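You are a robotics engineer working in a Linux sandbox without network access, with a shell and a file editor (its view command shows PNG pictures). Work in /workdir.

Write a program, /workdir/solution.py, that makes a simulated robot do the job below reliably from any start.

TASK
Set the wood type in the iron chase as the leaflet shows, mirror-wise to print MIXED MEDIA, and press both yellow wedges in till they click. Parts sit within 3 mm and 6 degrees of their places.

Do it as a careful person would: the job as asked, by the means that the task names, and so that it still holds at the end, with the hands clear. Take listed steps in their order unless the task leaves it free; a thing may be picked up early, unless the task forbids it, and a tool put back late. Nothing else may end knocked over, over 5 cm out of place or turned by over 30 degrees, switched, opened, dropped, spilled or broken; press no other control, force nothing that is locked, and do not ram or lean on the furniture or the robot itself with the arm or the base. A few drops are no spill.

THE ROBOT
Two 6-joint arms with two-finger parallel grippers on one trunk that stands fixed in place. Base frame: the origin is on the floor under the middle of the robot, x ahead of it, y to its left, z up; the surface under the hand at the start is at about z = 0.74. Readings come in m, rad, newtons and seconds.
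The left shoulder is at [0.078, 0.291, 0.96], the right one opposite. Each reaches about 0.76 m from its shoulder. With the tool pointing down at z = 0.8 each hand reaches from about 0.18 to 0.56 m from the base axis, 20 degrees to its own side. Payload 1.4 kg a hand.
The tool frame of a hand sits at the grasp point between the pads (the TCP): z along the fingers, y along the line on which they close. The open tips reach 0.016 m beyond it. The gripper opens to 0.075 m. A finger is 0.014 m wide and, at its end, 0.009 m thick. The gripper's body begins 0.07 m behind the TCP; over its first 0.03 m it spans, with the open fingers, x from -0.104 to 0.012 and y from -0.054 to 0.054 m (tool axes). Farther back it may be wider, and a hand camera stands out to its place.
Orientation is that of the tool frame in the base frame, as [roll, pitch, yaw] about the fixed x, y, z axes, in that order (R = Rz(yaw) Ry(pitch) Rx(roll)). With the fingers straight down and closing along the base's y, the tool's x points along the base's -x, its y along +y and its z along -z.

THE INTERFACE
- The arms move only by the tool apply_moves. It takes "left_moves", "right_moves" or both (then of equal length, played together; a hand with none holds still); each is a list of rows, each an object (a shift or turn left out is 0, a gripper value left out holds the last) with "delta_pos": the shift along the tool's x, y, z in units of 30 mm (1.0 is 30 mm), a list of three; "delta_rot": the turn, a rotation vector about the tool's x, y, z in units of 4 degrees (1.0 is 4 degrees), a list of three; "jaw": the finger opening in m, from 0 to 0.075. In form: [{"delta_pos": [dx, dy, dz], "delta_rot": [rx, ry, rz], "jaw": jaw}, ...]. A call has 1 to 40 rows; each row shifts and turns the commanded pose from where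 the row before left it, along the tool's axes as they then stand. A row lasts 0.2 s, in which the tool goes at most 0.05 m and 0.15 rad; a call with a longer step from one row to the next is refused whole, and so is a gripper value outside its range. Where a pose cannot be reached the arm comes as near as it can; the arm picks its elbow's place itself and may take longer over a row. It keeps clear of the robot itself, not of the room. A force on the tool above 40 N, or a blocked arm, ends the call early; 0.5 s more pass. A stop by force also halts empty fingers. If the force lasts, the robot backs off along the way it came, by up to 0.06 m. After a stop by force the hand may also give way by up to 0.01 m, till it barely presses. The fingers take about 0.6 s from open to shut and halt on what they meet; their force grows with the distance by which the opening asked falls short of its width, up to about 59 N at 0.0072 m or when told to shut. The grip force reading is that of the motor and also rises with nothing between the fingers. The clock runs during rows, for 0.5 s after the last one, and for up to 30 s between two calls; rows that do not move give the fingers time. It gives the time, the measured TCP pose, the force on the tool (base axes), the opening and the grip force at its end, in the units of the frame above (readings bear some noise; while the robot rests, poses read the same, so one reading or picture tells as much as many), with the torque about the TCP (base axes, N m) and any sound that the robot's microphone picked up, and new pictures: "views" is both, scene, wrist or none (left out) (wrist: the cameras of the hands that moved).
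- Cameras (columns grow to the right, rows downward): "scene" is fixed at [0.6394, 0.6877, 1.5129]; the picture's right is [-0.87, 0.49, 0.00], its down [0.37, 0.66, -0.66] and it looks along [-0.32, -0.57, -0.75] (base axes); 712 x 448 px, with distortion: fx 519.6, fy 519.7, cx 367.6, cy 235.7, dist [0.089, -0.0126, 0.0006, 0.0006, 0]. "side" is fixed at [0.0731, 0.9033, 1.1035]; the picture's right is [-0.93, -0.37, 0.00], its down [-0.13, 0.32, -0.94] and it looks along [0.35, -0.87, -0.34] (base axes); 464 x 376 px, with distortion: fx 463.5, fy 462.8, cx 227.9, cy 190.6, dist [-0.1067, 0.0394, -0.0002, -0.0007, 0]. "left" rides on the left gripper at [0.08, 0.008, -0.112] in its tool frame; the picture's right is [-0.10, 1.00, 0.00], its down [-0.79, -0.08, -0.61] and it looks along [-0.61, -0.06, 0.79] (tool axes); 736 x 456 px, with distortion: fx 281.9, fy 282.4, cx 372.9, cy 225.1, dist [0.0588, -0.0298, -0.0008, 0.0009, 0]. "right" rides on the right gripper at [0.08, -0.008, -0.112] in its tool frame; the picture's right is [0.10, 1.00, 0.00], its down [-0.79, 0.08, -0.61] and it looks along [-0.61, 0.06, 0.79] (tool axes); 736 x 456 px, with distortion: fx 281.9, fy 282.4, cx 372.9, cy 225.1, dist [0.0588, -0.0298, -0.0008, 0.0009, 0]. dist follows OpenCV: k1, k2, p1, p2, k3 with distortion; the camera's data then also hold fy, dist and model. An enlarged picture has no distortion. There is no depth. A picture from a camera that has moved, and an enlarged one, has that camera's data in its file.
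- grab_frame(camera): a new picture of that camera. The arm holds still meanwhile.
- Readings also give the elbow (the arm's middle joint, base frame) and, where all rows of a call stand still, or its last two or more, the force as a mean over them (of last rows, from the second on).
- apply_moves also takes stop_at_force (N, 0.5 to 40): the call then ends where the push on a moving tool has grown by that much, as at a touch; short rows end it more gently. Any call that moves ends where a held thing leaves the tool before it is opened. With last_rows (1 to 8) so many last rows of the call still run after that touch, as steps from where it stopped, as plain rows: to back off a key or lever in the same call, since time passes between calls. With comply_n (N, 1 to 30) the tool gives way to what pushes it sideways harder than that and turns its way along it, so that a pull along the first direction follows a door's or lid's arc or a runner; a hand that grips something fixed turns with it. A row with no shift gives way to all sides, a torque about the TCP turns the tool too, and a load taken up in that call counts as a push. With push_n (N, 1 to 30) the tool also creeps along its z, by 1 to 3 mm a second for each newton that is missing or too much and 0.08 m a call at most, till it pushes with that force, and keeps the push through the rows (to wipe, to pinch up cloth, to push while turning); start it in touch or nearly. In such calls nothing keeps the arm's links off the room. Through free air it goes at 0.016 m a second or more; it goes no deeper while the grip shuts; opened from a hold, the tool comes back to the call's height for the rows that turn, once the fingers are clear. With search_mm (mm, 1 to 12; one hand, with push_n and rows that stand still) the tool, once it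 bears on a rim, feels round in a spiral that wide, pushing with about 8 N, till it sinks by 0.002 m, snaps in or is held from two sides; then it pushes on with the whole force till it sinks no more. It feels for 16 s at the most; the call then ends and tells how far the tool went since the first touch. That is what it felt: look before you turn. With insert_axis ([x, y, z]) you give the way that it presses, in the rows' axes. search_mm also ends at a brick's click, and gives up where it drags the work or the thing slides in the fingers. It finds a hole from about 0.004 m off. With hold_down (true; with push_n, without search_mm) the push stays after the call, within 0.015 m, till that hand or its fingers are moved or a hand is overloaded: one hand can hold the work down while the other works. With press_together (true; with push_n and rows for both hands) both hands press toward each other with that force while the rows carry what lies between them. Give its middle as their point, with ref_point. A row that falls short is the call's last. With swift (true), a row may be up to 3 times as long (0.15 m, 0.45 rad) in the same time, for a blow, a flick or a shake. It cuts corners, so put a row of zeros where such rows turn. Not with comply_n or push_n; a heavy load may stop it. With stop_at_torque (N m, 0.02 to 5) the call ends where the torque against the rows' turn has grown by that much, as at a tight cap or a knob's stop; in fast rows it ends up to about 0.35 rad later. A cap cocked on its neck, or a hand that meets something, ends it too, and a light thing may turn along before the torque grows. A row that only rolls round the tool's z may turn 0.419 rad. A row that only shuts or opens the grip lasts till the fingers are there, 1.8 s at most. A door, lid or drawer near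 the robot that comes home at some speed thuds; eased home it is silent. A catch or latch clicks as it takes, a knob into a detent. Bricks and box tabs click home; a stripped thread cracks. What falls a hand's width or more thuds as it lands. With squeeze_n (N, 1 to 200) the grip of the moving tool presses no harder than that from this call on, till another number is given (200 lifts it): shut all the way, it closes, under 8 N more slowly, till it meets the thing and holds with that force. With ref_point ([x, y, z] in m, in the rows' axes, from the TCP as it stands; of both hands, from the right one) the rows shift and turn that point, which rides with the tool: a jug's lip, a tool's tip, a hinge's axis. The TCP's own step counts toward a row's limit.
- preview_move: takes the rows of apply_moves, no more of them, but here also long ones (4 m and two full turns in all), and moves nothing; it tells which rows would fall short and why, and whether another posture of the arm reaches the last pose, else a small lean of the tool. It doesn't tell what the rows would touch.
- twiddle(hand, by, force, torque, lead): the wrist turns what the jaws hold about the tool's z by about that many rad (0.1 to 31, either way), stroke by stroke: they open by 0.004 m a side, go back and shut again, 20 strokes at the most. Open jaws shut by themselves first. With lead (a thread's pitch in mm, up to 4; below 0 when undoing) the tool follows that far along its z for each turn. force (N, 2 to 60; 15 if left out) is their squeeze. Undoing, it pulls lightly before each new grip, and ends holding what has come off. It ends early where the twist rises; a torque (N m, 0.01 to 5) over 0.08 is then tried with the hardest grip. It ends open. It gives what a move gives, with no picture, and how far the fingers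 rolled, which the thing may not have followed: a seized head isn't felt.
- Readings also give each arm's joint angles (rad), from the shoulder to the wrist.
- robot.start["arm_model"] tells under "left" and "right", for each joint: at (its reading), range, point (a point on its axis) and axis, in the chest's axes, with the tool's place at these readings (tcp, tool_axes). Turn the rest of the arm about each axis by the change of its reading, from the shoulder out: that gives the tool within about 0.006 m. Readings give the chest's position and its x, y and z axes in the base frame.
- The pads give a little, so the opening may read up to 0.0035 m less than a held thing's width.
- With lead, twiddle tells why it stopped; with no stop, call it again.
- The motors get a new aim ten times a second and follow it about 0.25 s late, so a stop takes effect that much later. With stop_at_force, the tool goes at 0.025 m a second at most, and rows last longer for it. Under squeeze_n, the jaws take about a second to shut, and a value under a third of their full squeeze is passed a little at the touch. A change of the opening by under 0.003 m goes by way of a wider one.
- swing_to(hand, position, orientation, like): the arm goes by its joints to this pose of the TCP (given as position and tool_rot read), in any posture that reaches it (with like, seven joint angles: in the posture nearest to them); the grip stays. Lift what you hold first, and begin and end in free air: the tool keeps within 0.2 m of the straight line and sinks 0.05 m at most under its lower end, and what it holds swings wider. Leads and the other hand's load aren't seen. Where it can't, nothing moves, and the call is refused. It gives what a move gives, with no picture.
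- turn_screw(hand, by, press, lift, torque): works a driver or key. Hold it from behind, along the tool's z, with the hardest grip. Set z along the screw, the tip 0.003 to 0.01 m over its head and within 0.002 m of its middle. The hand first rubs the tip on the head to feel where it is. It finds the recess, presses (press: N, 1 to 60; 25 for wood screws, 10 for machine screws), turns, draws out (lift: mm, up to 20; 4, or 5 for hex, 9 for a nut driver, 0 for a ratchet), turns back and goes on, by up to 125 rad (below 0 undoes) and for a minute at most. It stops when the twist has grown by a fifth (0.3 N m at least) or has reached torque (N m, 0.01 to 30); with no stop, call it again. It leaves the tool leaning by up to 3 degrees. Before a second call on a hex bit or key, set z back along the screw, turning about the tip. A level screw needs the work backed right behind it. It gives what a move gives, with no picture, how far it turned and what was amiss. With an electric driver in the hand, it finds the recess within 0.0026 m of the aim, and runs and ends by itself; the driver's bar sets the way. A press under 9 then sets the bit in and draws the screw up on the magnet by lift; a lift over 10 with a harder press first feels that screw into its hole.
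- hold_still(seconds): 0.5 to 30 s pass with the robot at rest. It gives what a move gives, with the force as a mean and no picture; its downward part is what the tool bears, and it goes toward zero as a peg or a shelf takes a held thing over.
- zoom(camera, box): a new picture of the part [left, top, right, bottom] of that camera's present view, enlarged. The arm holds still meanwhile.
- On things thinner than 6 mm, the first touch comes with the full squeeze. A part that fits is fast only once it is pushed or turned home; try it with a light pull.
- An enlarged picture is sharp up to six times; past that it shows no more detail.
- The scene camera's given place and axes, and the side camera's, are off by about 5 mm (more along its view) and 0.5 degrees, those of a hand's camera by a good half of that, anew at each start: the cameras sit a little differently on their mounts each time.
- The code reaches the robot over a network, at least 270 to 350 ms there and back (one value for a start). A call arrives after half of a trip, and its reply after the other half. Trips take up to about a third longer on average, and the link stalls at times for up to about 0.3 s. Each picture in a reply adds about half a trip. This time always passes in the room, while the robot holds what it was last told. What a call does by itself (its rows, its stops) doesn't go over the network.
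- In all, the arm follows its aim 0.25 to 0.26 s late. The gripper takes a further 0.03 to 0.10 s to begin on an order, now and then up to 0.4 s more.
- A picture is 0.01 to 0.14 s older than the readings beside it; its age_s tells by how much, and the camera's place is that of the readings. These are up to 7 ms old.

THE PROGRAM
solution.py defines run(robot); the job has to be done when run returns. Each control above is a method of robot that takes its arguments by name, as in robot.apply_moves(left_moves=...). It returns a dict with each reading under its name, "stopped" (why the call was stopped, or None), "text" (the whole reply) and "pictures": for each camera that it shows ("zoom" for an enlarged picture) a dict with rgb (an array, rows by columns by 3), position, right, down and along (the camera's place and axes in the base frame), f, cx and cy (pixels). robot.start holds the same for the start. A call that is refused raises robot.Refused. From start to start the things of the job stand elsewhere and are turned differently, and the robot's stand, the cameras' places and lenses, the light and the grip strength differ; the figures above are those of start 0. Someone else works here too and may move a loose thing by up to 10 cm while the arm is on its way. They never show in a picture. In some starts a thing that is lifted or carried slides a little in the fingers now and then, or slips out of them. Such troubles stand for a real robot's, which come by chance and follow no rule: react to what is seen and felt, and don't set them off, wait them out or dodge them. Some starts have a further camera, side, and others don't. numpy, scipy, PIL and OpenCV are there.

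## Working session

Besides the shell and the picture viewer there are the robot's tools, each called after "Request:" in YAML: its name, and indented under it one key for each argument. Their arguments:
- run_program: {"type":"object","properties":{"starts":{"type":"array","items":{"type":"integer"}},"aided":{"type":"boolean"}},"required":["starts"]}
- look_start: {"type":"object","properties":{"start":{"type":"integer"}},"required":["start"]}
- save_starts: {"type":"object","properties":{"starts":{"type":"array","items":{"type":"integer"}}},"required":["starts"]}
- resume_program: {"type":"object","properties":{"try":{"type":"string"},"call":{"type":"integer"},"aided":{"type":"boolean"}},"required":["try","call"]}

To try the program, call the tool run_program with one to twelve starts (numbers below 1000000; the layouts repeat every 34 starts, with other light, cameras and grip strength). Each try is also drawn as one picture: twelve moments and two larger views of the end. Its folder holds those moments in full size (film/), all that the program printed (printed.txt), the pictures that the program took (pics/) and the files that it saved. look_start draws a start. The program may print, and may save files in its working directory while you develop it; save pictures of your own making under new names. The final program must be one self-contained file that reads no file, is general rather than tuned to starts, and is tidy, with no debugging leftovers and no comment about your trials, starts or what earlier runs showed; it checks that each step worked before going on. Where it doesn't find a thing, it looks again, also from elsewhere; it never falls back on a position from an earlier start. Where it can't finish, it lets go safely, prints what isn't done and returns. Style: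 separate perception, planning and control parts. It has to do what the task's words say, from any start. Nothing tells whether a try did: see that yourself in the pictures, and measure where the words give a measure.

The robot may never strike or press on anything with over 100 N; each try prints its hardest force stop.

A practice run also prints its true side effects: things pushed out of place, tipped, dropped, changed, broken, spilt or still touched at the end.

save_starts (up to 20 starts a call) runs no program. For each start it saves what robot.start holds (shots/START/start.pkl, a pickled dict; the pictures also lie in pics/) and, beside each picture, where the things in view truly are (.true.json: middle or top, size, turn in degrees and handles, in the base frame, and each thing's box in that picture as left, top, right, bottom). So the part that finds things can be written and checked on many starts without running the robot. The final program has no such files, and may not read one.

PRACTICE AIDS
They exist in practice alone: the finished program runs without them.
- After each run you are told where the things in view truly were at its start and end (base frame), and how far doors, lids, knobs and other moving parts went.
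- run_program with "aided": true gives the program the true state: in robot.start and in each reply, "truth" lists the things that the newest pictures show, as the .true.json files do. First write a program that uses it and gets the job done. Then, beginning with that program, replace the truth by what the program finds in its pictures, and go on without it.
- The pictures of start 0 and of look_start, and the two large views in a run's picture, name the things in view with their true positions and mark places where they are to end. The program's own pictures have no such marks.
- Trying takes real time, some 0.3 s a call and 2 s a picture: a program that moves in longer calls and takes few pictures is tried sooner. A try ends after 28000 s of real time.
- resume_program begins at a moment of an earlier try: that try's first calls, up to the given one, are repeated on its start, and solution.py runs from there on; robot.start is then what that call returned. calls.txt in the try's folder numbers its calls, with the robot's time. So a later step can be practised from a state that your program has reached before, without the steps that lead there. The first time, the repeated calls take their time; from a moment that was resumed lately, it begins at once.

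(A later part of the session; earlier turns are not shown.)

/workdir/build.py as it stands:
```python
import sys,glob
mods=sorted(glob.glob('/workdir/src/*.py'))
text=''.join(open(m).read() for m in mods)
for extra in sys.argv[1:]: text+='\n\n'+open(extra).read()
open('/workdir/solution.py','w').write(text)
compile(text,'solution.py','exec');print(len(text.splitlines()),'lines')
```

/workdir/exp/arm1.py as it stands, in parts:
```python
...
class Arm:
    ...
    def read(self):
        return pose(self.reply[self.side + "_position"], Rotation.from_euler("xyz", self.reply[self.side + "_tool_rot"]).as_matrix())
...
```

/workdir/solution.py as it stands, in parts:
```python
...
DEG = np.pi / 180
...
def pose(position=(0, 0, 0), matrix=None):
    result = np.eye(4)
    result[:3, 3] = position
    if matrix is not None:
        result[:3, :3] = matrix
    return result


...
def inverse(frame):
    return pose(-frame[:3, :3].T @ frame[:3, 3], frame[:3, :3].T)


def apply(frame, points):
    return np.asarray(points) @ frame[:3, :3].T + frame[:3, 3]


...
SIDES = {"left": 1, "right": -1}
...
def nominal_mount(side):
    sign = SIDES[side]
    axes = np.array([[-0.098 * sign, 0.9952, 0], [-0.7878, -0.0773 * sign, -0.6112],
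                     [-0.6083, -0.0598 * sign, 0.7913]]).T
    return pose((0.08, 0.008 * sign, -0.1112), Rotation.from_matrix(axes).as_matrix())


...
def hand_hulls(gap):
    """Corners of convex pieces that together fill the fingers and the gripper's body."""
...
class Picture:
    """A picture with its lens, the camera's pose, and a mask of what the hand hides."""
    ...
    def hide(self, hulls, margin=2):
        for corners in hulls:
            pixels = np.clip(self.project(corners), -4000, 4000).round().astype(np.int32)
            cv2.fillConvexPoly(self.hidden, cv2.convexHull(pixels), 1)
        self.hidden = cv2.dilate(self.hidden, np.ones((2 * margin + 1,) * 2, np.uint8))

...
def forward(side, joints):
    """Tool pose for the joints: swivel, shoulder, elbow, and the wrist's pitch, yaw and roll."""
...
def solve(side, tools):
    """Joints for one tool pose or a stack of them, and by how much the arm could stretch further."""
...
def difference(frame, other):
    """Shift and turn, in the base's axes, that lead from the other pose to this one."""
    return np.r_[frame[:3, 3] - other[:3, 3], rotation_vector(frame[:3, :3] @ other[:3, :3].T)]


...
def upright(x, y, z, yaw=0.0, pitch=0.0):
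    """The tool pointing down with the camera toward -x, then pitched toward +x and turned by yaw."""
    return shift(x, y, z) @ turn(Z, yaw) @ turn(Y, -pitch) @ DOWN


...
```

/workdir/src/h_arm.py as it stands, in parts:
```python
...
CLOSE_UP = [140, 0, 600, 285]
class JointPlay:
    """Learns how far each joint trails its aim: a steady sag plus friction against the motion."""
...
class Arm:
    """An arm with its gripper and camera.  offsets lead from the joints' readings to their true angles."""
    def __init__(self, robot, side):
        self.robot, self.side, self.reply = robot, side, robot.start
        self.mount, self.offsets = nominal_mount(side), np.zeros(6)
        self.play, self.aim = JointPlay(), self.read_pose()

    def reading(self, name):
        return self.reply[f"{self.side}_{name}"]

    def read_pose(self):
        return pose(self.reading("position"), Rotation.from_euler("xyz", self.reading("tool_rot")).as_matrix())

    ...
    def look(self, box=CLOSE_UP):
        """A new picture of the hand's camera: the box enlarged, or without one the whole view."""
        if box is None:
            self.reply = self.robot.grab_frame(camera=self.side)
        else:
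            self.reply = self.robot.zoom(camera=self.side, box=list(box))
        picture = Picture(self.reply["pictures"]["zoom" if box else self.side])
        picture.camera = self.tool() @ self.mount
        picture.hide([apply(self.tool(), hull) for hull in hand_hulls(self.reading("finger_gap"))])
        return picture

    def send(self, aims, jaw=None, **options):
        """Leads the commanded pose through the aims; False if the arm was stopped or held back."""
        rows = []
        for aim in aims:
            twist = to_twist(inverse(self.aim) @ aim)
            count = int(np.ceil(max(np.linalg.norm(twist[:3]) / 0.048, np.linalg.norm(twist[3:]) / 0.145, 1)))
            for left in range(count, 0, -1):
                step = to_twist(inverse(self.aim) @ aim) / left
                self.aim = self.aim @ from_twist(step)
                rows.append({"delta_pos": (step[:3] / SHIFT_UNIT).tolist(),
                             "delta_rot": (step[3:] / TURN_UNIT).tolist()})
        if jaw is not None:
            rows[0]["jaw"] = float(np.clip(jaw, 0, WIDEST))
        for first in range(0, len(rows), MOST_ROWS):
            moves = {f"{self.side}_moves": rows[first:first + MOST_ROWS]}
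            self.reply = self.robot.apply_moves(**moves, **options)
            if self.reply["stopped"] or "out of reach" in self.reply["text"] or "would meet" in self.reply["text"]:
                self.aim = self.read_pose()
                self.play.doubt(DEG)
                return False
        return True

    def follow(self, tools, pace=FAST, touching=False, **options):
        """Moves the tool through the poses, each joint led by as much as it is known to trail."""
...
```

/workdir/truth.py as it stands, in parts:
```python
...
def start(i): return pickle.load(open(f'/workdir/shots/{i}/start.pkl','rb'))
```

Request:
run_program:
  starts: [0,1,3,4,7,8,9,13,14,16]

```text
start 0: the program crashed; ended at 8 s after 4 calls; force stops 0; side effects: none; picture: runs/010_start0/film.png
truly, at the start (base frame, m): iron chase middle [0.386, 0.06, 0.754], turned -84.0 degrees; letter m block middle [0.368, 0.458, 0.755], turned -37.0 degrees; letter i block middle [0.256, -0.009, 0.752], turned 72.0 degrees; letter x block middle [0.349, 0.359, 0.758], turned -149.0 degrees; letter e block middle [0.34, -0.17, 0.758], turned -106.0 degrees; letter d block middle [0.267, 0.359, 0.755], turned 93.0 degrees; red diamond block middle [0.326, -0.253, 0.758], turned 75.0 degrees; blue star block middle [0.4, -0.32, 0.758], turned 39.0 degrees; letter m block middle [0.276, 0.228, 0.757], turned -39.0 degrees; letter e block middle [0.533, -0.123, 0.758], turned -31.0 degrees; letter d block middle [0.554, 0.283, 0.758], turned -19.0 degrees; letter i block middle [0.468, -0.251, 0.758], turned -148.0 degrees; letter a block middle [0.48, 0.419, 0.758], turned -44.0 degrees; spacing bar middle [0.54, -0.001, 0.752], turned -61.0 degrees; yellow wedge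 middle [0.557, 0.207, 0.756], turned 40.0 degrees; yellow wedge middle [0.516, -0.241, 0.756], turned 146.0 degrees
truly, at the end (base frame, m): iron chase middle [0.386, 0.06, 0.754], turned -84.0 degrees; letter m block middle [0.368, 0.458, 0.755], turned -37.0 degrees; letter i block middle [0.256, -0.009, 0.752], turned 72.0 degrees; letter x block middle [0.349, 0.359, 0.758], turned -149.0 degrees; letter e block middle [0.34, -0.17, 0.758], turned -106.0 degrees; letter d block middle [0.267, 0.359, 0.755], turned 93.0 degrees; red diamond block middle [0.326, -0.253, 0.758], turned 75.0 degrees; blue star block middle [0.4, -0.32, 0.758], turned 39.0 degrees; letter m block middle [0.276, 0.228, 0.757], turned -39.0 degrees; letter e block middle [0.533, -0.123, 0.758], turned -31.0 degrees; letter d block middle [0.554, 0.283, 0.758], turned -19.0 degrees; letter i block middle [0.468, -0.251, 0.758], turned -148.0 degrees; letter a block middle [0.48, 0.419, 0.758], turned -44.0 degrees; spacing bar middle [0.54, -0.001, 0.752], turned -61.0 degrees; yellow wedge middle [0.557, 0.207, 0.756], turned 40.0 degrees; yellow wedge middle [0.516, -0.241, 0.756], turned 146.0 degrees
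Traceback (most recent call last):
  File "solution.py", line 717, in run
    a.look(box);pics.append(a.reply['pictures']['zoom' if box else a.side])
    ~~~~~~^^^^^
  File "solution.py", line 645, in look
    picture.camera = self.tool() @ self.mount
                     ~~~~~~~~~^^
  File "solution.py", line 636, in tool
    return forward(self.side, self.read_joints() + self.offsets)
                              ~~~~~~~~~~~~~~~~^^
  File "solution.py", line 633, in read_joints
    return solve(self.side, self.read_pose())[0]
                            ~~~~~~~~~~~~~~^^
  File "solution.py", line 630, in read_pose
    return pose(self.reading("position"), Rotation.from_euler("xyz", self.reading("tool_rot")).as_matrix())
                ~~~~~~~~~~~~^^^^^^^^^^^^
  File "solution.py", line 627, in reading
    return self.reply[f"{self.side}_{name}"]
           ~~~~~~~~~~^^^^^^^^^^^^^^^^^^^^^^^
KeyError: 'left_position'

start 1: the program crashed; ended at 8 s after 4 calls; force stops 0; side effects: none; picture: runs/010_start1/film.png
truly, at the start (base frame, m): iron chase middle [0.382, 0.05, 0.754], turned -90.0 degrees; letter m block middle [0.395, 0.439, 0.758], turned 8.0 degrees; letter i block middle [0.27, 0.031, 0.755], turned 138.0 degrees; letter x block middle [0.25, 0.165, 0.752], turned 8.0 degrees; letter e block middle [0.556, -0.109, 0.758], turned 12.0 degrees; letter d block middle [0.384, 0.259, 0.758], turned 74.0 degrees; red diamond block middle [0.531, -0.327, 0.758], turned 168.0 degrees; blue star block middle [0.548, -0.237, 0.758], turned -59.0 degrees; letter m block middle [0.273, 0.283, 0.756], turned -157.0 degrees; letter e block middle [0.346, -0.196, 0.758], turned 24.0 degrees; letter d block middle [0.489, 0.069, 0.758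], turned -95.0 degrees; letter i block middle [0.346, -0.253, 0.758], turned -39.0 degrees; letter a block middle [0.579, 0.3, 0.758], turned -154.0 degrees; spacing bar middle [0.558, 0.094, 0.752], turned 92.0 degrees; yellow wedge middle [0.258, 0.113, 0.75], turned -53.0 degrees; yellow wedge middle [0.439, -0.241, 0.756], turned -109.0 degrees
truly, at the end (base frame, m): iron chase middle [0.382, 0.05, 0.754], turned -90.0 degrees; letter m block middle [0.395, 0.439, 0.758], turned 8.0 degrees; letter i block middle [0.27, 0.031, 0.755], turned 138.0 degrees; letter x block middle [0.25, 0.165, 0.752], turned 8.0 degrees; letter e block middle [0.556, -0.109, 0.758], turned 12.0 degrees; letter d block middle [0.384, 0.259, 0.758], turned 74.0 degrees; red diamond block middle [0.531, -0.327, 0.758], turned 168.0 degrees; blue star block middle [0.548, -0.237, 0.758], turned -59.0 degrees; letter m block middle [0.273, 0.283, 0.756], turned -157.0 degrees; letter e block middle [0.346, -0.196, 0.758], turned 24.0 degrees; letter d block middle [0.489, 0.069, 0.758], turned -95.0 degrees; letter i block middle [0.346, -0.253, 0.758], turned -39.0 degrees; letter a block middle [0.579, 0.3, 0.758], turned -154.0 degrees; spacing bar middle [0.558, 0.094, 0.752], turned 92.0 degrees; yellow wedge middle [0.258, 0.113, 0.75], turned -53.0 degrees; yellow wedge middle [0.439, -0.241, 0.756], turned -109.0 degrees
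Traceback (most recent call last):
  File "solution.py", line 717, in run
    a.look(box);pics.append(a.reply['pictures']['zoom' if box else a.side])
    ~~~~~~^^^^^
  File "solution.py", line 645, in look
    picture.camera = self.tool() @ self.mount
                     ~~~~~~~~~^^
  File "solution.py", line 636, in tool
    return forward(self.side, self.read_joints() + self.offsets)
                              ~~~~~~~~~~~~~~~~^^
  File "solution.py", line 633, in read_joints
    return solve(self.side, self.read_pose())[0]
                            ~~~~~~~~~~~~~~^^
  File "solution.py", line 630, in read_pose
    return pose(self.reading("position"), Rotation.from_euler("xyz", self.reading("tool_rot")).as_matrix())
                ~~~~~~~~~~~~^^^^^^^^^^^^
  File "solution.py", line 627, in reading
    return self.reply[f"{self.side}_{name}"]
           ~~~~~~~~~~^^^^^^^^^^^^^^^^^^^^^^^
KeyError: 'left_position'

start 3: the program crashed; ended at 6 s after 4 calls; force stops 0; side effects: none; picture: runs/010_start3/film.png
truly, at the start (base frame, m): iron chase middle [0.291, -0.005, 0.754], turned 74.0 degrees; letter m block middle [0.332, 0.255, 0.758], turned 169.0 degrees; letter i block middle [0.42, 0.009, 0.758], turned 6.0 degrees; letter x block middle [0.516, 0.137, 0.758], turned -115.0 degrees; letter e block middle [0.301, -0.171, 0.758], turned 142.0 degrees; letter d block middle [0.394, 0.371, 0.758], turned 119.0 degrees; red diamond block middle [0.499, -0.132, 0.758], turned 49.0 degrees; blue star block middle [0.232, -0.315, 0.758], turned -48.0 degrees; letter m block middle [0.22, 0.253, 0.757], turned 108.0 degrees; letter e block middle [0.449, -0.298, 0.758], turned -145.0 degrees; letter d block middle [0.279, 0.327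, 0.758], turned -42.0 degrees; letter i block middle [0.237, -0.241, 0.758], turned -95.0 degrees; letter a block middle [0.421, 0.124, 0.758], turned -98.0 degrees; spacing bar middle [0.468, 0.004, 0.752], turned -89.0 degrees; yellow wedge middle [0.508, 0.191, 0.756], turned 76.0 degrees; yellow wedge middle [0.336, -0.342, 0.756], turned 22.0 degrees
truly, at the end (base frame, m): iron chase middle [0.291, -0.005, 0.754], turned 74.0 degrees; letter m block middle [0.332, 0.255, 0.758], turned 169.0 degrees; letter i block middle [0.42, 0.009, 0.758], turned 6.0 degrees; letter x block middle [0.516, 0.137, 0.758], turned -115.0 degrees; letter e block middle [0.301, -0.171, 0.758], turned 142.0 degrees; letter d block middle [0.394, 0.371, 0.758], turned 119.0 degrees; red diamond block middle [0.499, -0.132, 0.758], turned 49.0 degrees; blue star block middle [0.232, -0.315, 0.758], turned -48.0 degrees; letter m block middle [0.22, 0.253, 0.757], turned 108.0 degrees; letter e block middle [0.449, -0.298, 0.758], turned -145.0 degrees; letter d block middle [0.279, 0.327, 0.758], turned -42.0 degrees; letter i block middle [0.237, -0.241, 0.758], turned -95.0 degrees; letter a block middle [0.421, 0.124, 0.758], turned -98.0 degrees; spacing bar middle [0.468, 0.004, 0.752], turned -89.0 degrees; yellow wedge middle [0.508, 0.191, 0.756], turned 76.0 degrees; yellow wedge middle [0.336, -0.342, 0.756], turned 22.0 degrees
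Traceback (most recent call last):
  File "solution.py", line 717, in run
    a.look(box);pics.append(a.reply['pictures']['zoom' if box else a.side])
    ~~~~~~^^^^^
  File "solution.py", line 645, in look
    picture.camera = self.tool() @ self.mount
                     ~~~~~~~~~^^
  File "solution.py", line 636, in tool
    return forward(self.side, self.read_joints() + self.offsets)
                              ~~~~~~~~~~~~~~~~^^
  File "solution.py", line 633, in read_joints
    return solve(self.side, self.read_pose())[0]
                            ~~~~~~~~~~~~~~^^
  File "solution.py", line 630, in read_pose
    return pose(self.reading("position"), Rotation.from_euler("xyz", self.reading("tool_rot")).as_matrix())
                ~~~~~~~~~~~~^^^^^^^^^^^^
  File "solution.py", line 627, in reading
    return self.reply[f"{self.side}_{name}"]
           ~~~~~~~~~~^^^^^^^^^^^^^^^^^^^^^^^
KeyError: 'left_position'

start 4: the program crashed; ended at 6 s after 4 calls; force stops 0; side effects: none; picture: runs/010_start4/film.png
truly, at the start (base frame, m): iron chase middle [0.415, 0.005, 0.754], turned 88.0 degrees; letter m block middle [0.489, 0.392, 0.758], turned -103.0 degrees; letter i block middle [0.504, -0.326, 0.758], turned 39.0 degrees; letter x block middle [0.371, 0.171, 0.758], turned -96.0 degrees; letter e block middle [0.553, -0.074, 0.758], turned -85.0 degrees; letter d block middle [0.584, 0.36, 0.758], turned -17.0 degrees; red diamond block middle [0.337, -0.257, 0.758], turned 143.0 degrees; blue star block middle [0.308, -0.015, 0.752], turned 103.0 degrees; letter m block middle [0.335, 0.357, 0.758], turned 105.0 degrees; letter e block middle [0.517, 0.127, 0.758], turned 15.0 degrees; letter d block middle [0.397, 0.288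, 0.758], turned 19.0 degrees; letter i block middle [0.607, -0.132, 0.758], turned -141.0 degrees; letter a block middle [0.593, 0.285, 0.758], turned -105.0 degrees; spacing bar middle [0.589, 0.131, 0.752], turned -91.0 degrees; yellow wedge middle [0.632, 0.171, 0.756], turned -54.0 degrees; yellow wedge middle [0.557, -0.315, 0.756], turned 94.0 degrees
truly, at the end (base frame, m): iron chase middle [0.415, 0.005, 0.754], turned 88.0 degrees; letter m block middle [0.489, 0.392, 0.758], turned -103.0 degrees; letter i block middle [0.504, -0.326, 0.758], turned 39.0 degrees; letter x block middle [0.371, 0.171, 0.758], turned -96.0 degrees; letter e block middle [0.553, -0.074, 0.758], turned -85.0 degrees; letter d block middle [0.584, 0.36, 0.758], turned -17.0 degrees; red diamond block middle [0.337, -0.257, 0.758], turned 143.0 degrees; blue star block middle [0.308, -0.015, 0.752], turned 103.0 degrees; letter m block middle [0.335, 0.357, 0.758], turned 105.0 degrees; letter e block middle [0.517, 0.127, 0.758], turned 15.0 degrees; letter d block middle [0.397, 0.288, 0.758], turned 19.0 degrees; letter i block middle [0.607, -0.132, 0.758], turned -141.0 degrees; letter a block middle [0.593, 0.285, 0.758], turned -105.0 degrees; spacing bar middle [0.589, 0.131, 0.752], turned -91.0 degrees; yellow wedge middle [0.632, 0.171, 0.756], turned -54.0 degrees; yellow wedge middle [0.557, -0.315, 0.756], turned 94.0 degrees
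Traceback (most recent call last):
  File "solution.py", line 717, in run
    a.look(box);pics.append(a.reply['pictures']['zoom' if box else a.side])
    ~~~~~~^^^^^
  File "solution.py", line 645, in look
    picture.camera = self.tool() @ self.mount
                     ~~~~~~~~~^^
  File "solution.py", line 636, in tool
    return forward(self.side, self.read_joints() + self.offsets)
                              ~~~~~~~~~~~~~~~~^^
  File "solution.py", line 633, in read_joints
    return solve(self.side, self.read_pose())[0]
                            ~~~~~~~~~~~~~~^^
  File "solution.py", line 630, in read_pose
    return pose(self.reading("position"), Rotation.from_euler("xyz", self.reading("tool_rot")).as_matrix())
                ~~~~~~~~~~~~^^^^^^^^^^^^
  File "solution.py", line 627, in reading
    return self.reply[f"{self.side}_{name}"]
           ~~~~~~~~~~^^^^^^^^^^^^^^^^^^^^^^^
KeyError: 'left_position'

start 7: the program crashed; ended at 7 s after 4 calls; force stops 0; side effects: none; picture: runs/010_start7/film.png
truly, at the start (base frame, m): iron chase middle [0.511, 0.105, 0.754], turned -2.0 degrees; letter m block middle [0.422, 0.483, 0.758], turned -110.0 degrees; letter i block middle [0.324, -0.005, 0.756], turned 118.0 degrees; letter x block middle [0.567, 0.396, 0.758], turned -96.0 degrees; letter e block middle [0.302, 0.059, 0.752], turned -17.0 degrees; letter d block middle [0.614, 0.264, 0.758], turned -115.0 degrees; red diamond block middle [0.59, -0.044, 0.758], turned -177.0 degrees; blue star block middle [0.48, 0.243, 0.758], turned 91.0 degrees; letter m block middle [0.336, 0.37, 0.758], turned -40.0 degrees; letter e block middle [0.514, -0.086, 0.758], turned -77.0 degrees; letter d block middle [0.312, 0.292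, 0.755], turned -52.0 degrees; letter i block middle [0.356, -0.17, 0.758], turned -106.0 degrees; letter a block middle [0.501, 0.472, 0.758], turned 54.0 degrees; spacing bar middle [0.479, 0.316, 0.752], turned -175.0 degrees; yellow wedge middle [0.644, 0.207, 0.756], turned -3.0 degrees; yellow wedge middle [0.354, -0.076, 0.756], turned 117.0 degrees
truly, at the end (base frame, m): iron chase middle [0.511, 0.105, 0.754], turned -2.0 degrees; letter m block middle [0.422, 0.483, 0.758], turned -110.0 degrees; letter i block middle [0.324, -0.005, 0.756], turned 118.0 degrees; letter x block middle [0.567, 0.396, 0.758], turned -96.0 degrees; letter e block middle [0.302, 0.059, 0.752], turned -17.0 degrees; letter d block middle [0.614, 0.264, 0.758], turned -115.0 degrees; red diamond block middle [0.59, -0.044, 0.758], turned -177.0 degrees; blue star block middle [0.48, 0.243, 0.758], turned 91.0 degrees; letter m block middle [0.336, 0.37, 0.758], turned -40.0 degrees; letter e block middle [0.514, -0.086, 0.758], turned -77.0 degrees; letter d block middle [0.312, 0.292, 0.755], turned -52.0 degrees; letter i block middle [0.356, -0.17, 0.758], turned -106.0 degrees; letter a block middle [0.501, 0.472, 0.758], turned 54.0 degrees; spacing bar middle [0.479, 0.316, 0.752], turned -175.0 degrees; yellow wedge middle [0.644, 0.207, 0.756], turned -3.0 degrees; yellow wedge middle [0.354, -0.076, 0.756], turned 117.0 degrees
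Traceback (most recent call last):
  File "solution.py", line 717, in run
    a.look(box);pics.append(a.reply['pictures']['zoom' if box else a.side])
    ~~~~~~^^^^^
  File "solution.py", line 645, in look
    picture.camera = self.tool() @ self.mount
                     ~~~~~~~~~^^
  File "solution.py", line 636, in tool
    return forward(self.side, self.read_joints() + self.offsets)
                              ~~~~~~~~~~~~~~~~^^
  File "solution.py", line 633, in read_joints
    return solve(self.side, self.read_pose())[0]
                            ~~~~~~~~~~~~~~^^
  File "solution.py", line 630, in read_pose
    return pose(self.reading("position"), Rotation.from_euler("xyz", self.reading("tool_rot")).as_matrix())
                ~~~~~~~~~~~~^^^^^^^^^^^^
  File "solution.py", line 627, in reading
    return self.reply[f"{self.side}_{name}"]
           ~~~~~~~~~~^^^^^^^^^^^^^^^^^^^^^^^
KeyError: 'left_position'

start 8: the program crashed; ended at 7 s after 4 calls; force stops 0; side effects: none; picture: runs/010_start8/film.png
truly, at the start (base frame, m): iron chase middle [0.332, 0.1, 0.754], turned -90.0 degrees; letter m block middle [0.506, 0.358, 0.758], turned 47.0 degrees; letter i block middle [0.27, -0.061, 0.758], turned -125.0 degrees; letter x block middle [0.518, 0.071, 0.758], turned 94.0 degrees; letter e block middle [0.362, -0.283, 0.758], turned -67.0 degrees; letter d block middle [0.384, 0.441, 0.758], turned -129.0 degrees; red diamond block middle [0.216, -0.205, 0.755], turned 34.0 degrees; blue star block middle [0.426, -0.257, 0.758], turned 90.0 degrees; letter m block middle [0.45, 0.119, 0.758], turned -7.0 degrees; letter e block middle [0.218, -0.005, 0.755], turned -103.0 degrees; letter d block middle [0.409, 0.501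, 0.756], turned 66.0 degrees; letter i block middle [0.471, -0.181, 0.758], turned 82.0 degrees; letter a block middle [0.202, 0.182, 0.752], turned -12.0 degrees; spacing bar middle [0.482, -0.052, 0.752], turned 93.0 degrees; yellow wedge middle [0.497, 0.238, 0.756], turned -135.0 degrees; yellow wedge middle [0.545, -0.143, 0.756], turned -146.0 degrees
truly, at the end (base frame, m): iron chase middle [0.332, 0.1, 0.754], turned -90.0 degrees; letter m block middle [0.506, 0.358, 0.758], turned 47.0 degrees; letter i block middle [0.27, -0.061, 0.758], turned -125.0 degrees; letter x block middle [0.518, 0.071, 0.758], turned 94.0 degrees; letter e block middle [0.362, -0.283, 0.758], turned -67.0 degrees; letter d block middle [0.384, 0.441, 0.758], turned -129.0 degrees; red diamond block middle [0.216, -0.205, 0.755], turned 34.0 degrees; blue star block middle [0.426, -0.257, 0.758], turned 90.0 degrees; letter m block middle [0.45, 0.119, 0.758], turned -7.0 degrees; letter e block middle [0.218, -0.005, 0.755], turned -103.0 degrees; letter d block middle [0.409, 0.501, 0.756], turned 66.0 degrees; letter i block middle [0.471, -0.181, 0.758], turned 82.0 degrees; letter a block middle [0.202, 0.182, 0.752], turned -12.0 degrees; spacing bar middle [0.482, -0.052, 0.752], turned 93.0 degrees; yellow wedge middle [0.497, 0.238, 0.756], turned -135.0 degrees; yellow wedge middle [0.545, -0.143, 0.756], turned -146.0 degrees
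Traceback (most recent call last):
  File "solution.py", line 717, in run
    a.look(box);pics.append(a.reply['pictures']['zoom' if box else a.side])
    ~~~~~~^^^^^
  File "solution.py", line 645, in look
    picture.camera = self.tool() @ self.mount
                     ~~~~~~~~~^^
  File "solution.py", line 636, in tool
    return forward(self.side, self.read_joints() + self.offsets)
                              ~~~~~~~~~~~~~~~~^^
  File "solution.py", line 633, in read_joints
    return solve(self.side, self.read_pose())[0]
                            ~~~~~~~~~~~~~~^^
  File "solution.py", line 630, in read_pose
    return pose(self.reading("position"), Rotation.from_euler("xyz", self.reading("tool_rot")).as_matrix())
                ~~~~~~~~~~~~^^^^^^^^^^^^
  File "solution.py", line 627, in reading
    return self.reply[f"{self.side}_{name}"]
           ~~~~~~~~~~^^^^^^^^^^^^^^^^^^^^^^^
KeyError: 'left_position'

start 9: the program crashed; ended at 7 s after 4 calls; force stops 0; side effects: none; picture: runs/010_start9/film.png
truly, at the start (base frame, m): iron chase middle [0.332, -0.05, 0.754], turned -90.0 degrees; letter m block middle [0.212, 0.201, 0.755], turned 93.0 degrees; letter i block middle [0.393, -0.251, 0.758], turned 22.0 degrees; letter x block middle [0.35, 0.18, 0.758], turned -33.0 degrees; letter e block middle [0.222, -0.269, 0.756], turned 33.0 degrees; letter d block middle [0.299, 0.254, 0.758], turned 4.0 degrees; red diamond block middle [0.499, -0.356, 0.758], turned -27.0 degrees; blue star block middle [0.29, -0.453, 0.756], turned -43.0 degrees; letter m block middle [0.234, 0.101, 0.758], turned -178.0 degrees; letter e block middle [0.236, -0.349, 0.758], turned -52.0 degrees; letter d block middle [0.27, 0.171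, 0.758], turned -105.0 degrees; letter i block middle [0.209, -0.188, 0.752], turned -67.0 degrees; letter a block middle [0.506, 0.12, 0.758], turned -122.0 degrees; spacing bar middle [0.467, -0.013, 0.752], turned -83.0 degrees; yellow wedge middle [0.504, 0.238, 0.756], turned -167.0 degrees; yellow wedge middle [0.487, -0.251, 0.756], turned 97.0 degrees
truly, at the end (base frame, m): iron chase middle [0.332, -0.05, 0.754], turned -90.0 degrees; letter m block middle [0.212, 0.201, 0.755], turned 93.0 degrees; letter i block middle [0.393, -0.251, 0.758], turned 22.0 degrees; letter x block middle [0.35, 0.18, 0.758], turned -33.0 degrees; letter e block middle [0.222, -0.269, 0.756], turned 33.0 degrees; letter d block middle [0.299, 0.254, 0.758], turned 4.0 degrees; red diamond block middle [0.499, -0.356, 0.758], turned -27.0 degrees; blue star block middle [0.29, -0.453, 0.756], turned -43.0 degrees; letter m block middle [0.234, 0.101, 0.758], turned -178.0 degrees; letter e block middle [0.236, -0.349, 0.758], turned -52.0 degrees; letter d block middle [0.27, 0.171, 0.758], turned -105.0 degrees; letter i block middle [0.209, -0.188, 0.752], turned -67.0 degrees; letter a block middle [0.506, 0.12, 0.758], turned -122.0 degrees; spacing bar middle [0.467, -0.013, 0.752], turned -83.0 degrees; yellow wedge middle [0.504, 0.238, 0.756], turned -167.0 degrees; yellow wedge middle [0.487, -0.251, 0.756], turned 97.0 degrees
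Traceback (most recent call last):
  File "solution.py", line 717, in run
    a.look(box);pics.append(a.reply['pictures']['zoom' if box else a.side])
    ~~~~~~^^^^^
  File "solution.py", line 645, in look
    picture.camera = self.tool() @ self.mount
                     ~~~~~~~~~^^
  File "solution.py", line 636, in tool
    return forward(self.side, self.read_joints() + self.offsets)
                              ~~~~~~~~~~~~~~~~^^
  File "solution.py", line 633, in read_joints
    return solve(self.side, self.read_pose())[0]
                            ~~~~~~~~~~~~~~^^
  File "solution.py", line 630, in read_pose
    return pose(self.reading("position"), Rotation.from_euler("xyz", self.reading("tool_rot")).as_matrix())
                ~~~~~~~~~~~~^^^^^^^^^^^^
  File "solution.py", line 627, in reading
    return self.reply[f"{self.side}_{name}"]
           ~~~~~~~~~~^^^^^^^^^^^^^^^^^^^^^^^
KeyError: 'left_position'

start 13: the program crashed; ended at 8 s after 4 calls; force stops 0; side effects: none; picture: runs/010_start13/film.png
truly, at the start (base frame, m): iron chase middle [0.432, 0.05, 0.754], turned -90.0 degrees; letter m block middle [0.63, 0.12, 0.758], turned -89.0 degrees; letter i block middle [0.41, -0.095, 0.758], turned 106.0 degrees; letter x block middle [0.382, 0.269, 0.758], turned 61.0 degrees; letter e block middle [0.443, -0.277, 0.758], turned -86.0 degrees; letter d block middle [0.454, 0.211, 0.758], turned -97.0 degrees; red diamond block middle [0.61, -0.165, 0.758], turned -14.0 degrees; blue star block middle [0.323, 0.127, 0.756], turned -43.0 degrees; letter m block middle [0.565, 0.325, 0.758], turned 48.0 degrees; letter e block middle [0.349, -0.232, 0.758], turned -102.0 degrees; letter d block middle [0.313, -0.005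, 0.755], turned -51.0 degrees; letter i block middle [0.377, -0.32, 0.758], turned 96.0 degrees; letter a block middle [0.458, 0.429, 0.758], turned -50.0 degrees; spacing bar middle [0.538, -0.219, 0.752], turned 86.0 degrees; yellow wedge middle [0.602, -0.092, 0.756], turned 93.0 degrees; yellow wedge middle [0.437, -0.387, 0.75], turned 85.0 degrees
truly, at the end (base frame, m): iron chase middle [0.432, 0.05, 0.754], turned -90.0 degrees; letter m block middle [0.63, 0.12, 0.758], turned -89.0 degrees; letter i block middle [0.41, -0.095, 0.758], turned 106.0 degrees; letter x block middle [0.382, 0.269, 0.758], turned 61.0 degrees; letter e block middle [0.443, -0.277, 0.758], turned -86.0 degrees; letter d block middle [0.454, 0.211, 0.758], turned -97.0 degrees; red diamond block middle [0.61, -0.165, 0.758], turned -14.0 degrees; blue star block middle [0.323, 0.127, 0.756], turned -43.0 degrees; letter m block middle [0.565, 0.325, 0.758], turned 48.0 degrees; letter e block middle [0.349, -0.232, 0.758], turned -102.0 degrees; letter d block middle [0.313, -0.005, 0.755], turned -51.0 degrees; letter i block middle [0.377, -0.32, 0.758], turned 96.0 degrees; letter a block middle [0.458, 0.429, 0.758], turned -50.0 degrees; spacing bar middle [0.538, -0.219, 0.752], turned 86.0 degrees; yellow wedge middle [0.602, -0.092, 0.756], turned 93.0 degrees; yellow wedge middle [0.437, -0.387, 0.75], turned 85.0 degrees
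Traceback (most recent call last):
  File "solution.py", line 717, in run
    a.look(box);pics.append(a.reply['pictures']['zoom' if box else a.side])
    ~~~~~~^^^^^
  File "solution.py", line 645, in look
    picture.camera = self.tool() @ self.mount
                     ~~~~~~~~~^^
  File "solution.py", line 636, in tool
    return forward(self.side, self.read_joints() + self.offsets)
                              ~~~~~~~~~~~~~~~~^^
  File "solution.py", line 633, in read_joints
    return solve(self.side, self.read_pose())[0]
                            ~~~~~~~~~~~~~~^^
  File "solution.py", line 630, in read_pose
    return pose(self.reading("position"), Rotation.from_euler("xyz", self.reading("tool_rot")).as_matrix())
                ~~~~~~~~~~~~^^^^^^^^^^^^
  File "solution.py", line 627, in reading
    return self.reply[f"{self.side}_{name}"]
           ~~~~~~~~~~^^^^^^^^^^^^^^^^^^^^^^^
KeyError: 'left_position'

start 14: the program crashed; ended at 6 s after 4 calls; force stops 0; side effects: none; picture: runs/010_start14/film.png
truly, at the start (base frame, m): iron chase middle [0.354, 0.005, 0.754], turned -180.0 degrees; letter m block middle [0.517, 0.21, 0.758], turned 75.0 degrees; letter i block middle [0.55, -0.364, 0.758], turned 62.0 degrees; letter x block middle [0.332, 0.308, 0.758], turned -51.0 degrees; letter e block middle [0.57, -0.131, 0.758], turned 142.0 degrees; letter d block middle [0.382, 0.15, 0.758], turned 139.0 degrees; red diamond block middle [0.347, -0.23, 0.758], turned 166.0 degrees; blue star block middle [0.467, -0.208, 0.758], turned -90.0 degrees; letter m block middle [0.253, 0.25, 0.752], turned 93.0 degrees; letter e block middle [0.266, -0.162, 0.755], turned -83.0 degrees; letter d block middle [0.583, -0.07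, 0.758], turned 18.0 degrees; letter i block middle [0.381, -0.173, 0.758], turned -149.0 degrees; letter a block middle [0.527, 0.286, 0.758], turned -133.0 degrees; spacing bar middle [0.527, 0.0, 0.752], turned -88.0 degrees; yellow wedge middle [0.43, 0.384, 0.756], turned -176.0 degrees; yellow wedge middle [0.455, -0.157, 0.756], turned -38.0 degrees
truly, at the end (base frame, m): iron chase middle [0.354, 0.005, 0.754], turned -180.0 degrees; letter m block middle [0.517, 0.21, 0.758], turned 75.0 degrees; letter i block middle [0.55, -0.364, 0.758], turned 62.0 degrees; letter x block middle [0.332, 0.308, 0.758], turned -51.0 degrees; letter e block middle [0.57, -0.131, 0.758], turned 142.0 degrees; letter d block middle [0.382, 0.15, 0.758], turned 139.0 degrees; red diamond block middle [0.347, -0.23, 0.758], turned 166.0 degrees; blue star block middle [0.467, -0.208, 0.758], turned -90.0 degrees; letter m block middle [0.253, 0.25, 0.752], turned 93.0 degrees; letter e block middle [0.266, -0.162, 0.755], turned -83.0 degrees; letter d block middle [0.583, -0.07, 0.758], turned 18.0 degrees; letter i block middle [0.381, -0.173, 0.758], turned -149.0 degrees; letter a block middle [0.527, 0.286, 0.758], turned -133.0 degrees; spacing bar middle [0.527, 0.0, 0.752], turned -88.0 degrees; yellow wedge middle [0.43, 0.384, 0.756], turned -176.0 degrees; yellow wedge middle [0.455, -0.157, 0.756], turned -38.0 degrees
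Traceback (most recent call last):
  File "solution.py", line 717, in run
    a.look(box);pics.append(a.reply['pictures']['zoom' if box else a.side])
    ~~~~~~^^^^^
  File "solution.py", line 645, in look
    picture.camera = self.tool() @ self.mount
                     ~~~~~~~~~^^
  File "solution.py", line 636, in tool
    return forward(self.side, self.read_joints() + self.offsets)
                              ~~~~~~~~~~~~~~~~^^
  File "solution.py", line 633, in read_joints
    return solve(self.side, self.read_pose())[0]
                            ~~~~~~~~~~~~~~^^
  File "solution.py", line 630, in read_pose
    return pose(self.reading("position"), Rotation.from_euler("xyz", self.reading("tool_rot")).as_matrix())
                ~~~~~~~~~~~~^^^^^^^^^^^^
  File "solution.py", line 627, in reading
    return self.reply[f"{self.side}_{name}"]
           ~~~~~~~~~~^^^^^^^^^^^^^^^^^^^^^^^
KeyError: 'left_position'

start 16: the program crashed; ended at 6 s after 4 calls; force stops 0; side effects: none; picture: runs/010_start16/film.png
truly, at the start (base frame, m): iron chase middle [0.432, 0.0, 0.754], turned -90.0 degrees; letter m block middle [0.329, 0.106, 0.757], turned 83.0 degrees; letter i block middle [0.586, -0.278, 0.758], turned -165.0 degrees; letter x block middle [0.375, 0.35, 0.758], turned -81.0 degrees; letter e block middle [0.582, -0.17, 0.758], turned 138.0 degrees; letter d block middle [0.574, 0.294, 0.758], turned -179.0 degrees; red diamond block middle [0.325, -0.103, 0.756], turned -80.0 degrees; blue star block middle [0.559, -0.378, 0.758], turned -32.0 degrees; letter m block middle [0.57, 0.229, 0.758], turned -146.0 degrees; letter e block middle [0.635, 0.064, 0.758], turned 176.0 degrees; letter d block middle [0.39, 0.149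, 0.758], turned -81.0 degrees; letter i block middle [0.383, -0.378, 0.758], turned 115.0 degrees; letter a block middle [0.375, 0.256, 0.758], turned -108.0 degrees; spacing bar middle [0.561, -0.033, 0.752], turned 97.0 degrees; yellow wedge middle [0.481, 0.213, 0.756], turned 30.0 degrees; yellow wedge middle [0.303, -0.188, 0.748], turned -53.0 degrees
truly, at the end (base frame, m): iron chase middle [0.432, 0.0, 0.754], turned -90.0 degrees; letter m block middle [0.329, 0.106, 0.757], turned 83.0 degrees; letter i block middle [0.586, -0.278, 0.758], turned -165.0 degrees; letter x block middle [0.375, 0.35, 0.758], turned -81.0 degrees; letter e block middle [0.582, -0.17, 0.758], turned 138.0 degrees; letter d block middle [0.574, 0.294, 0.758], turned -179.0 degrees; red diamond block middle [0.325, -0.103, 0.756], turned -80.0 degrees; blue star block middle [0.559, -0.378, 0.758], turned -32.0 degrees; letter m block middle [0.57, 0.229, 0.758], turned -146.0 degrees; letter e block middle [0.635, 0.064, 0.758], turned 176.0 degrees; letter d block middle [0.39, 0.149, 0.758], turned -81.0 degrees; letter i block middle [0.383, -0.378, 0.758], turned 115.0 degrees; letter a block middle [0.375, 0.256, 0.758], turned -108.0 degrees; spacing bar middle [0.561, -0.033, 0.752], turned 97.0 degrees; yellow wedge middle [0.481, 0.213, 0.756], turned 30.0 degrees; yellow wedge middle [0.303, -0.188, 0.748], turned -53.0 degrees
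Traceback (most recent call last):
  File "solution.py", line 717, in run
    a.look(box);pics.append(a.reply['pictures']['zoom' if box else a.side])
    ~~~~~~^^^^^
  File "solution.py", line 645, in look
    picture.camera = self.tool() @ self.mount
                     ~~~~~~~~~^^
  File "solution.py", line 636, in tool
    return forward(self.side, self.read_joints() + self.offsets)
                              ~~~~~~~~~~~~~~~~^^
  File "solution.py", line 633, in read_joints
    return solve(self.side, self.read_pose())[0]
                            ~~~~~~~~~~~~~~^^
  File "solution.py", line 630, in read_pose
    return pose(self.reading("position"), Rotation.from_euler("xyz", self.reading("tool_rot")).as_matrix())
                ~~~~~~~~~~~~^^^^^^^^^^^^
  File "solution.py", line 627, in reading
    return self.reply[f"{self.side}_{name}"]
           ~~~~~~~~~~^^^^^^^^^^^^^^^^^^^^^^^
KeyError: 'left_position'
```

```bash
cd /workdir; rm -rf runs/010_*; python3 - <<'E'
s=open('src/h_arm.py').read()
a=s.index("        self.robot, self.side, self.reply = robot, side, robot.start");b=s.index("    def send(")
s=s[:a]+'''        self.robot, self.side = robot, side
        self.take(robot.start)
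        self.play, self.aim = JointPlay(), self.read
        self.mount, self.offsets = nominal_mount(side), np.zeros(6)
        self.told_mount = inverse(self.read) @ Picture(robot.start["pictures"][side]).camera

    def take(self, reply):
        """Takes over the readings of a reply."""
        angles = reply[f"{self.side}_tool_rot"]
        self.read = pose(reply[f"{self.side}_position"], Rotation.from_euler("xyz", angles).as_matrix())
        self.gap, self.force = reply[f"{self.side}_finger_gap"], np.array(reply[f"{self.side}_contact_force"])
        self.reply = reply

    def read_joints(self):
        return solve(self.side, self.read)[0]

    def tool(self):
        return forward(self.side, self.read_joints() + self.offsets)

    def look(self, box=CLOSE_UP):
        """A new picture of the hand's camera: the box enlarged, or without one the whole view."""
        if box is None:
            picture = Picture(self.robot.grab_frame(camera=self.side)["pictures"][self.side])
        else:
            picture = Picture(self.robot.zoom(camera=self.side, box=list(box))["pictures"]["zoom"])
        self.read = picture.camera @ inverse(self.told_mount)
        picture.camera = self.tool() @ self.mount
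        picture.hide([apply(self.tool(), hull) for hull in hand_hulls(self.gap)])
        return picture

'''+s[b:]
s=s.replace("self.reply = self.robot.apply_moves(**moves, **options)","self.take(self.robot.apply_moves(**moves, **options))").replace("self.read_pose()","self.read").replace('self.reading("finger_gap")','self.gap')
open('src/h_arm.py','w').write(s)
E
cat > exp/rec.py <<'E'
import pickle
def run(robot):
    arms=[Arm(robot,s) for s in SIDES];out=[]
    for a in arms: a.follow([upright(.27,SIDES[a.side]*.40,.99,SIDES[a.side]*5*DEG)])
    for a in arms:
        s=SIDES[a.side]
        for x,y,z,yaw in ((.27,.40,.99,5),(.30,.10,.98,-10),(.41,.30,.93,0)):
            a.follow([upright(x,s*y,z,s*yaw*DEG)]);pics=[robot.grab_frame(camera=a.side)['pictures'][a.side]];r0=a.read
            for box in ([20,0,400,236],[336,0,716,236]): pics.append(robot.zoom(camera=a.side,box=box)['pictures']['zoom'])
            a.read=Picture(pics[0]).camera@inverse(a.told_mount)
            out.append(dict(side=a.side,joints=a.read_joints(),gap=a.gap,pics=pics,creep=difference(a.read,r0)))
        a.follow([upright(.27,s*.40,.99,s*5*DEG)])
    st=dict(robot.start);pickle.dump(dict(views=out,start=st),open('rec.pkl','wb'))
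E
python3 build.py exp/rec.py
cat > exp/mock.py <<'E'
import sys,runpy;sys.path.insert(0,'/workdir');import truth,os
class R:
    Refused=RuntimeError
    def __init__(s,i): s.start=truth.start(i)
    def apply_moves(s,**k): return s.start
    def grab_frame(s,camera): return {'pictures':{camera:s.start['pictures'][camera]}}
    def zoom(s,camera,box): return {'pictures':{'zoom':s.start['pictures'][camera]}}
os.chdir('/tmp');runpy.run_path('/workdir/solution.py')['run'](R(0));print('mock ok')
E
python3 exp/mock.py
```

```text
723 lines
mock ok
```

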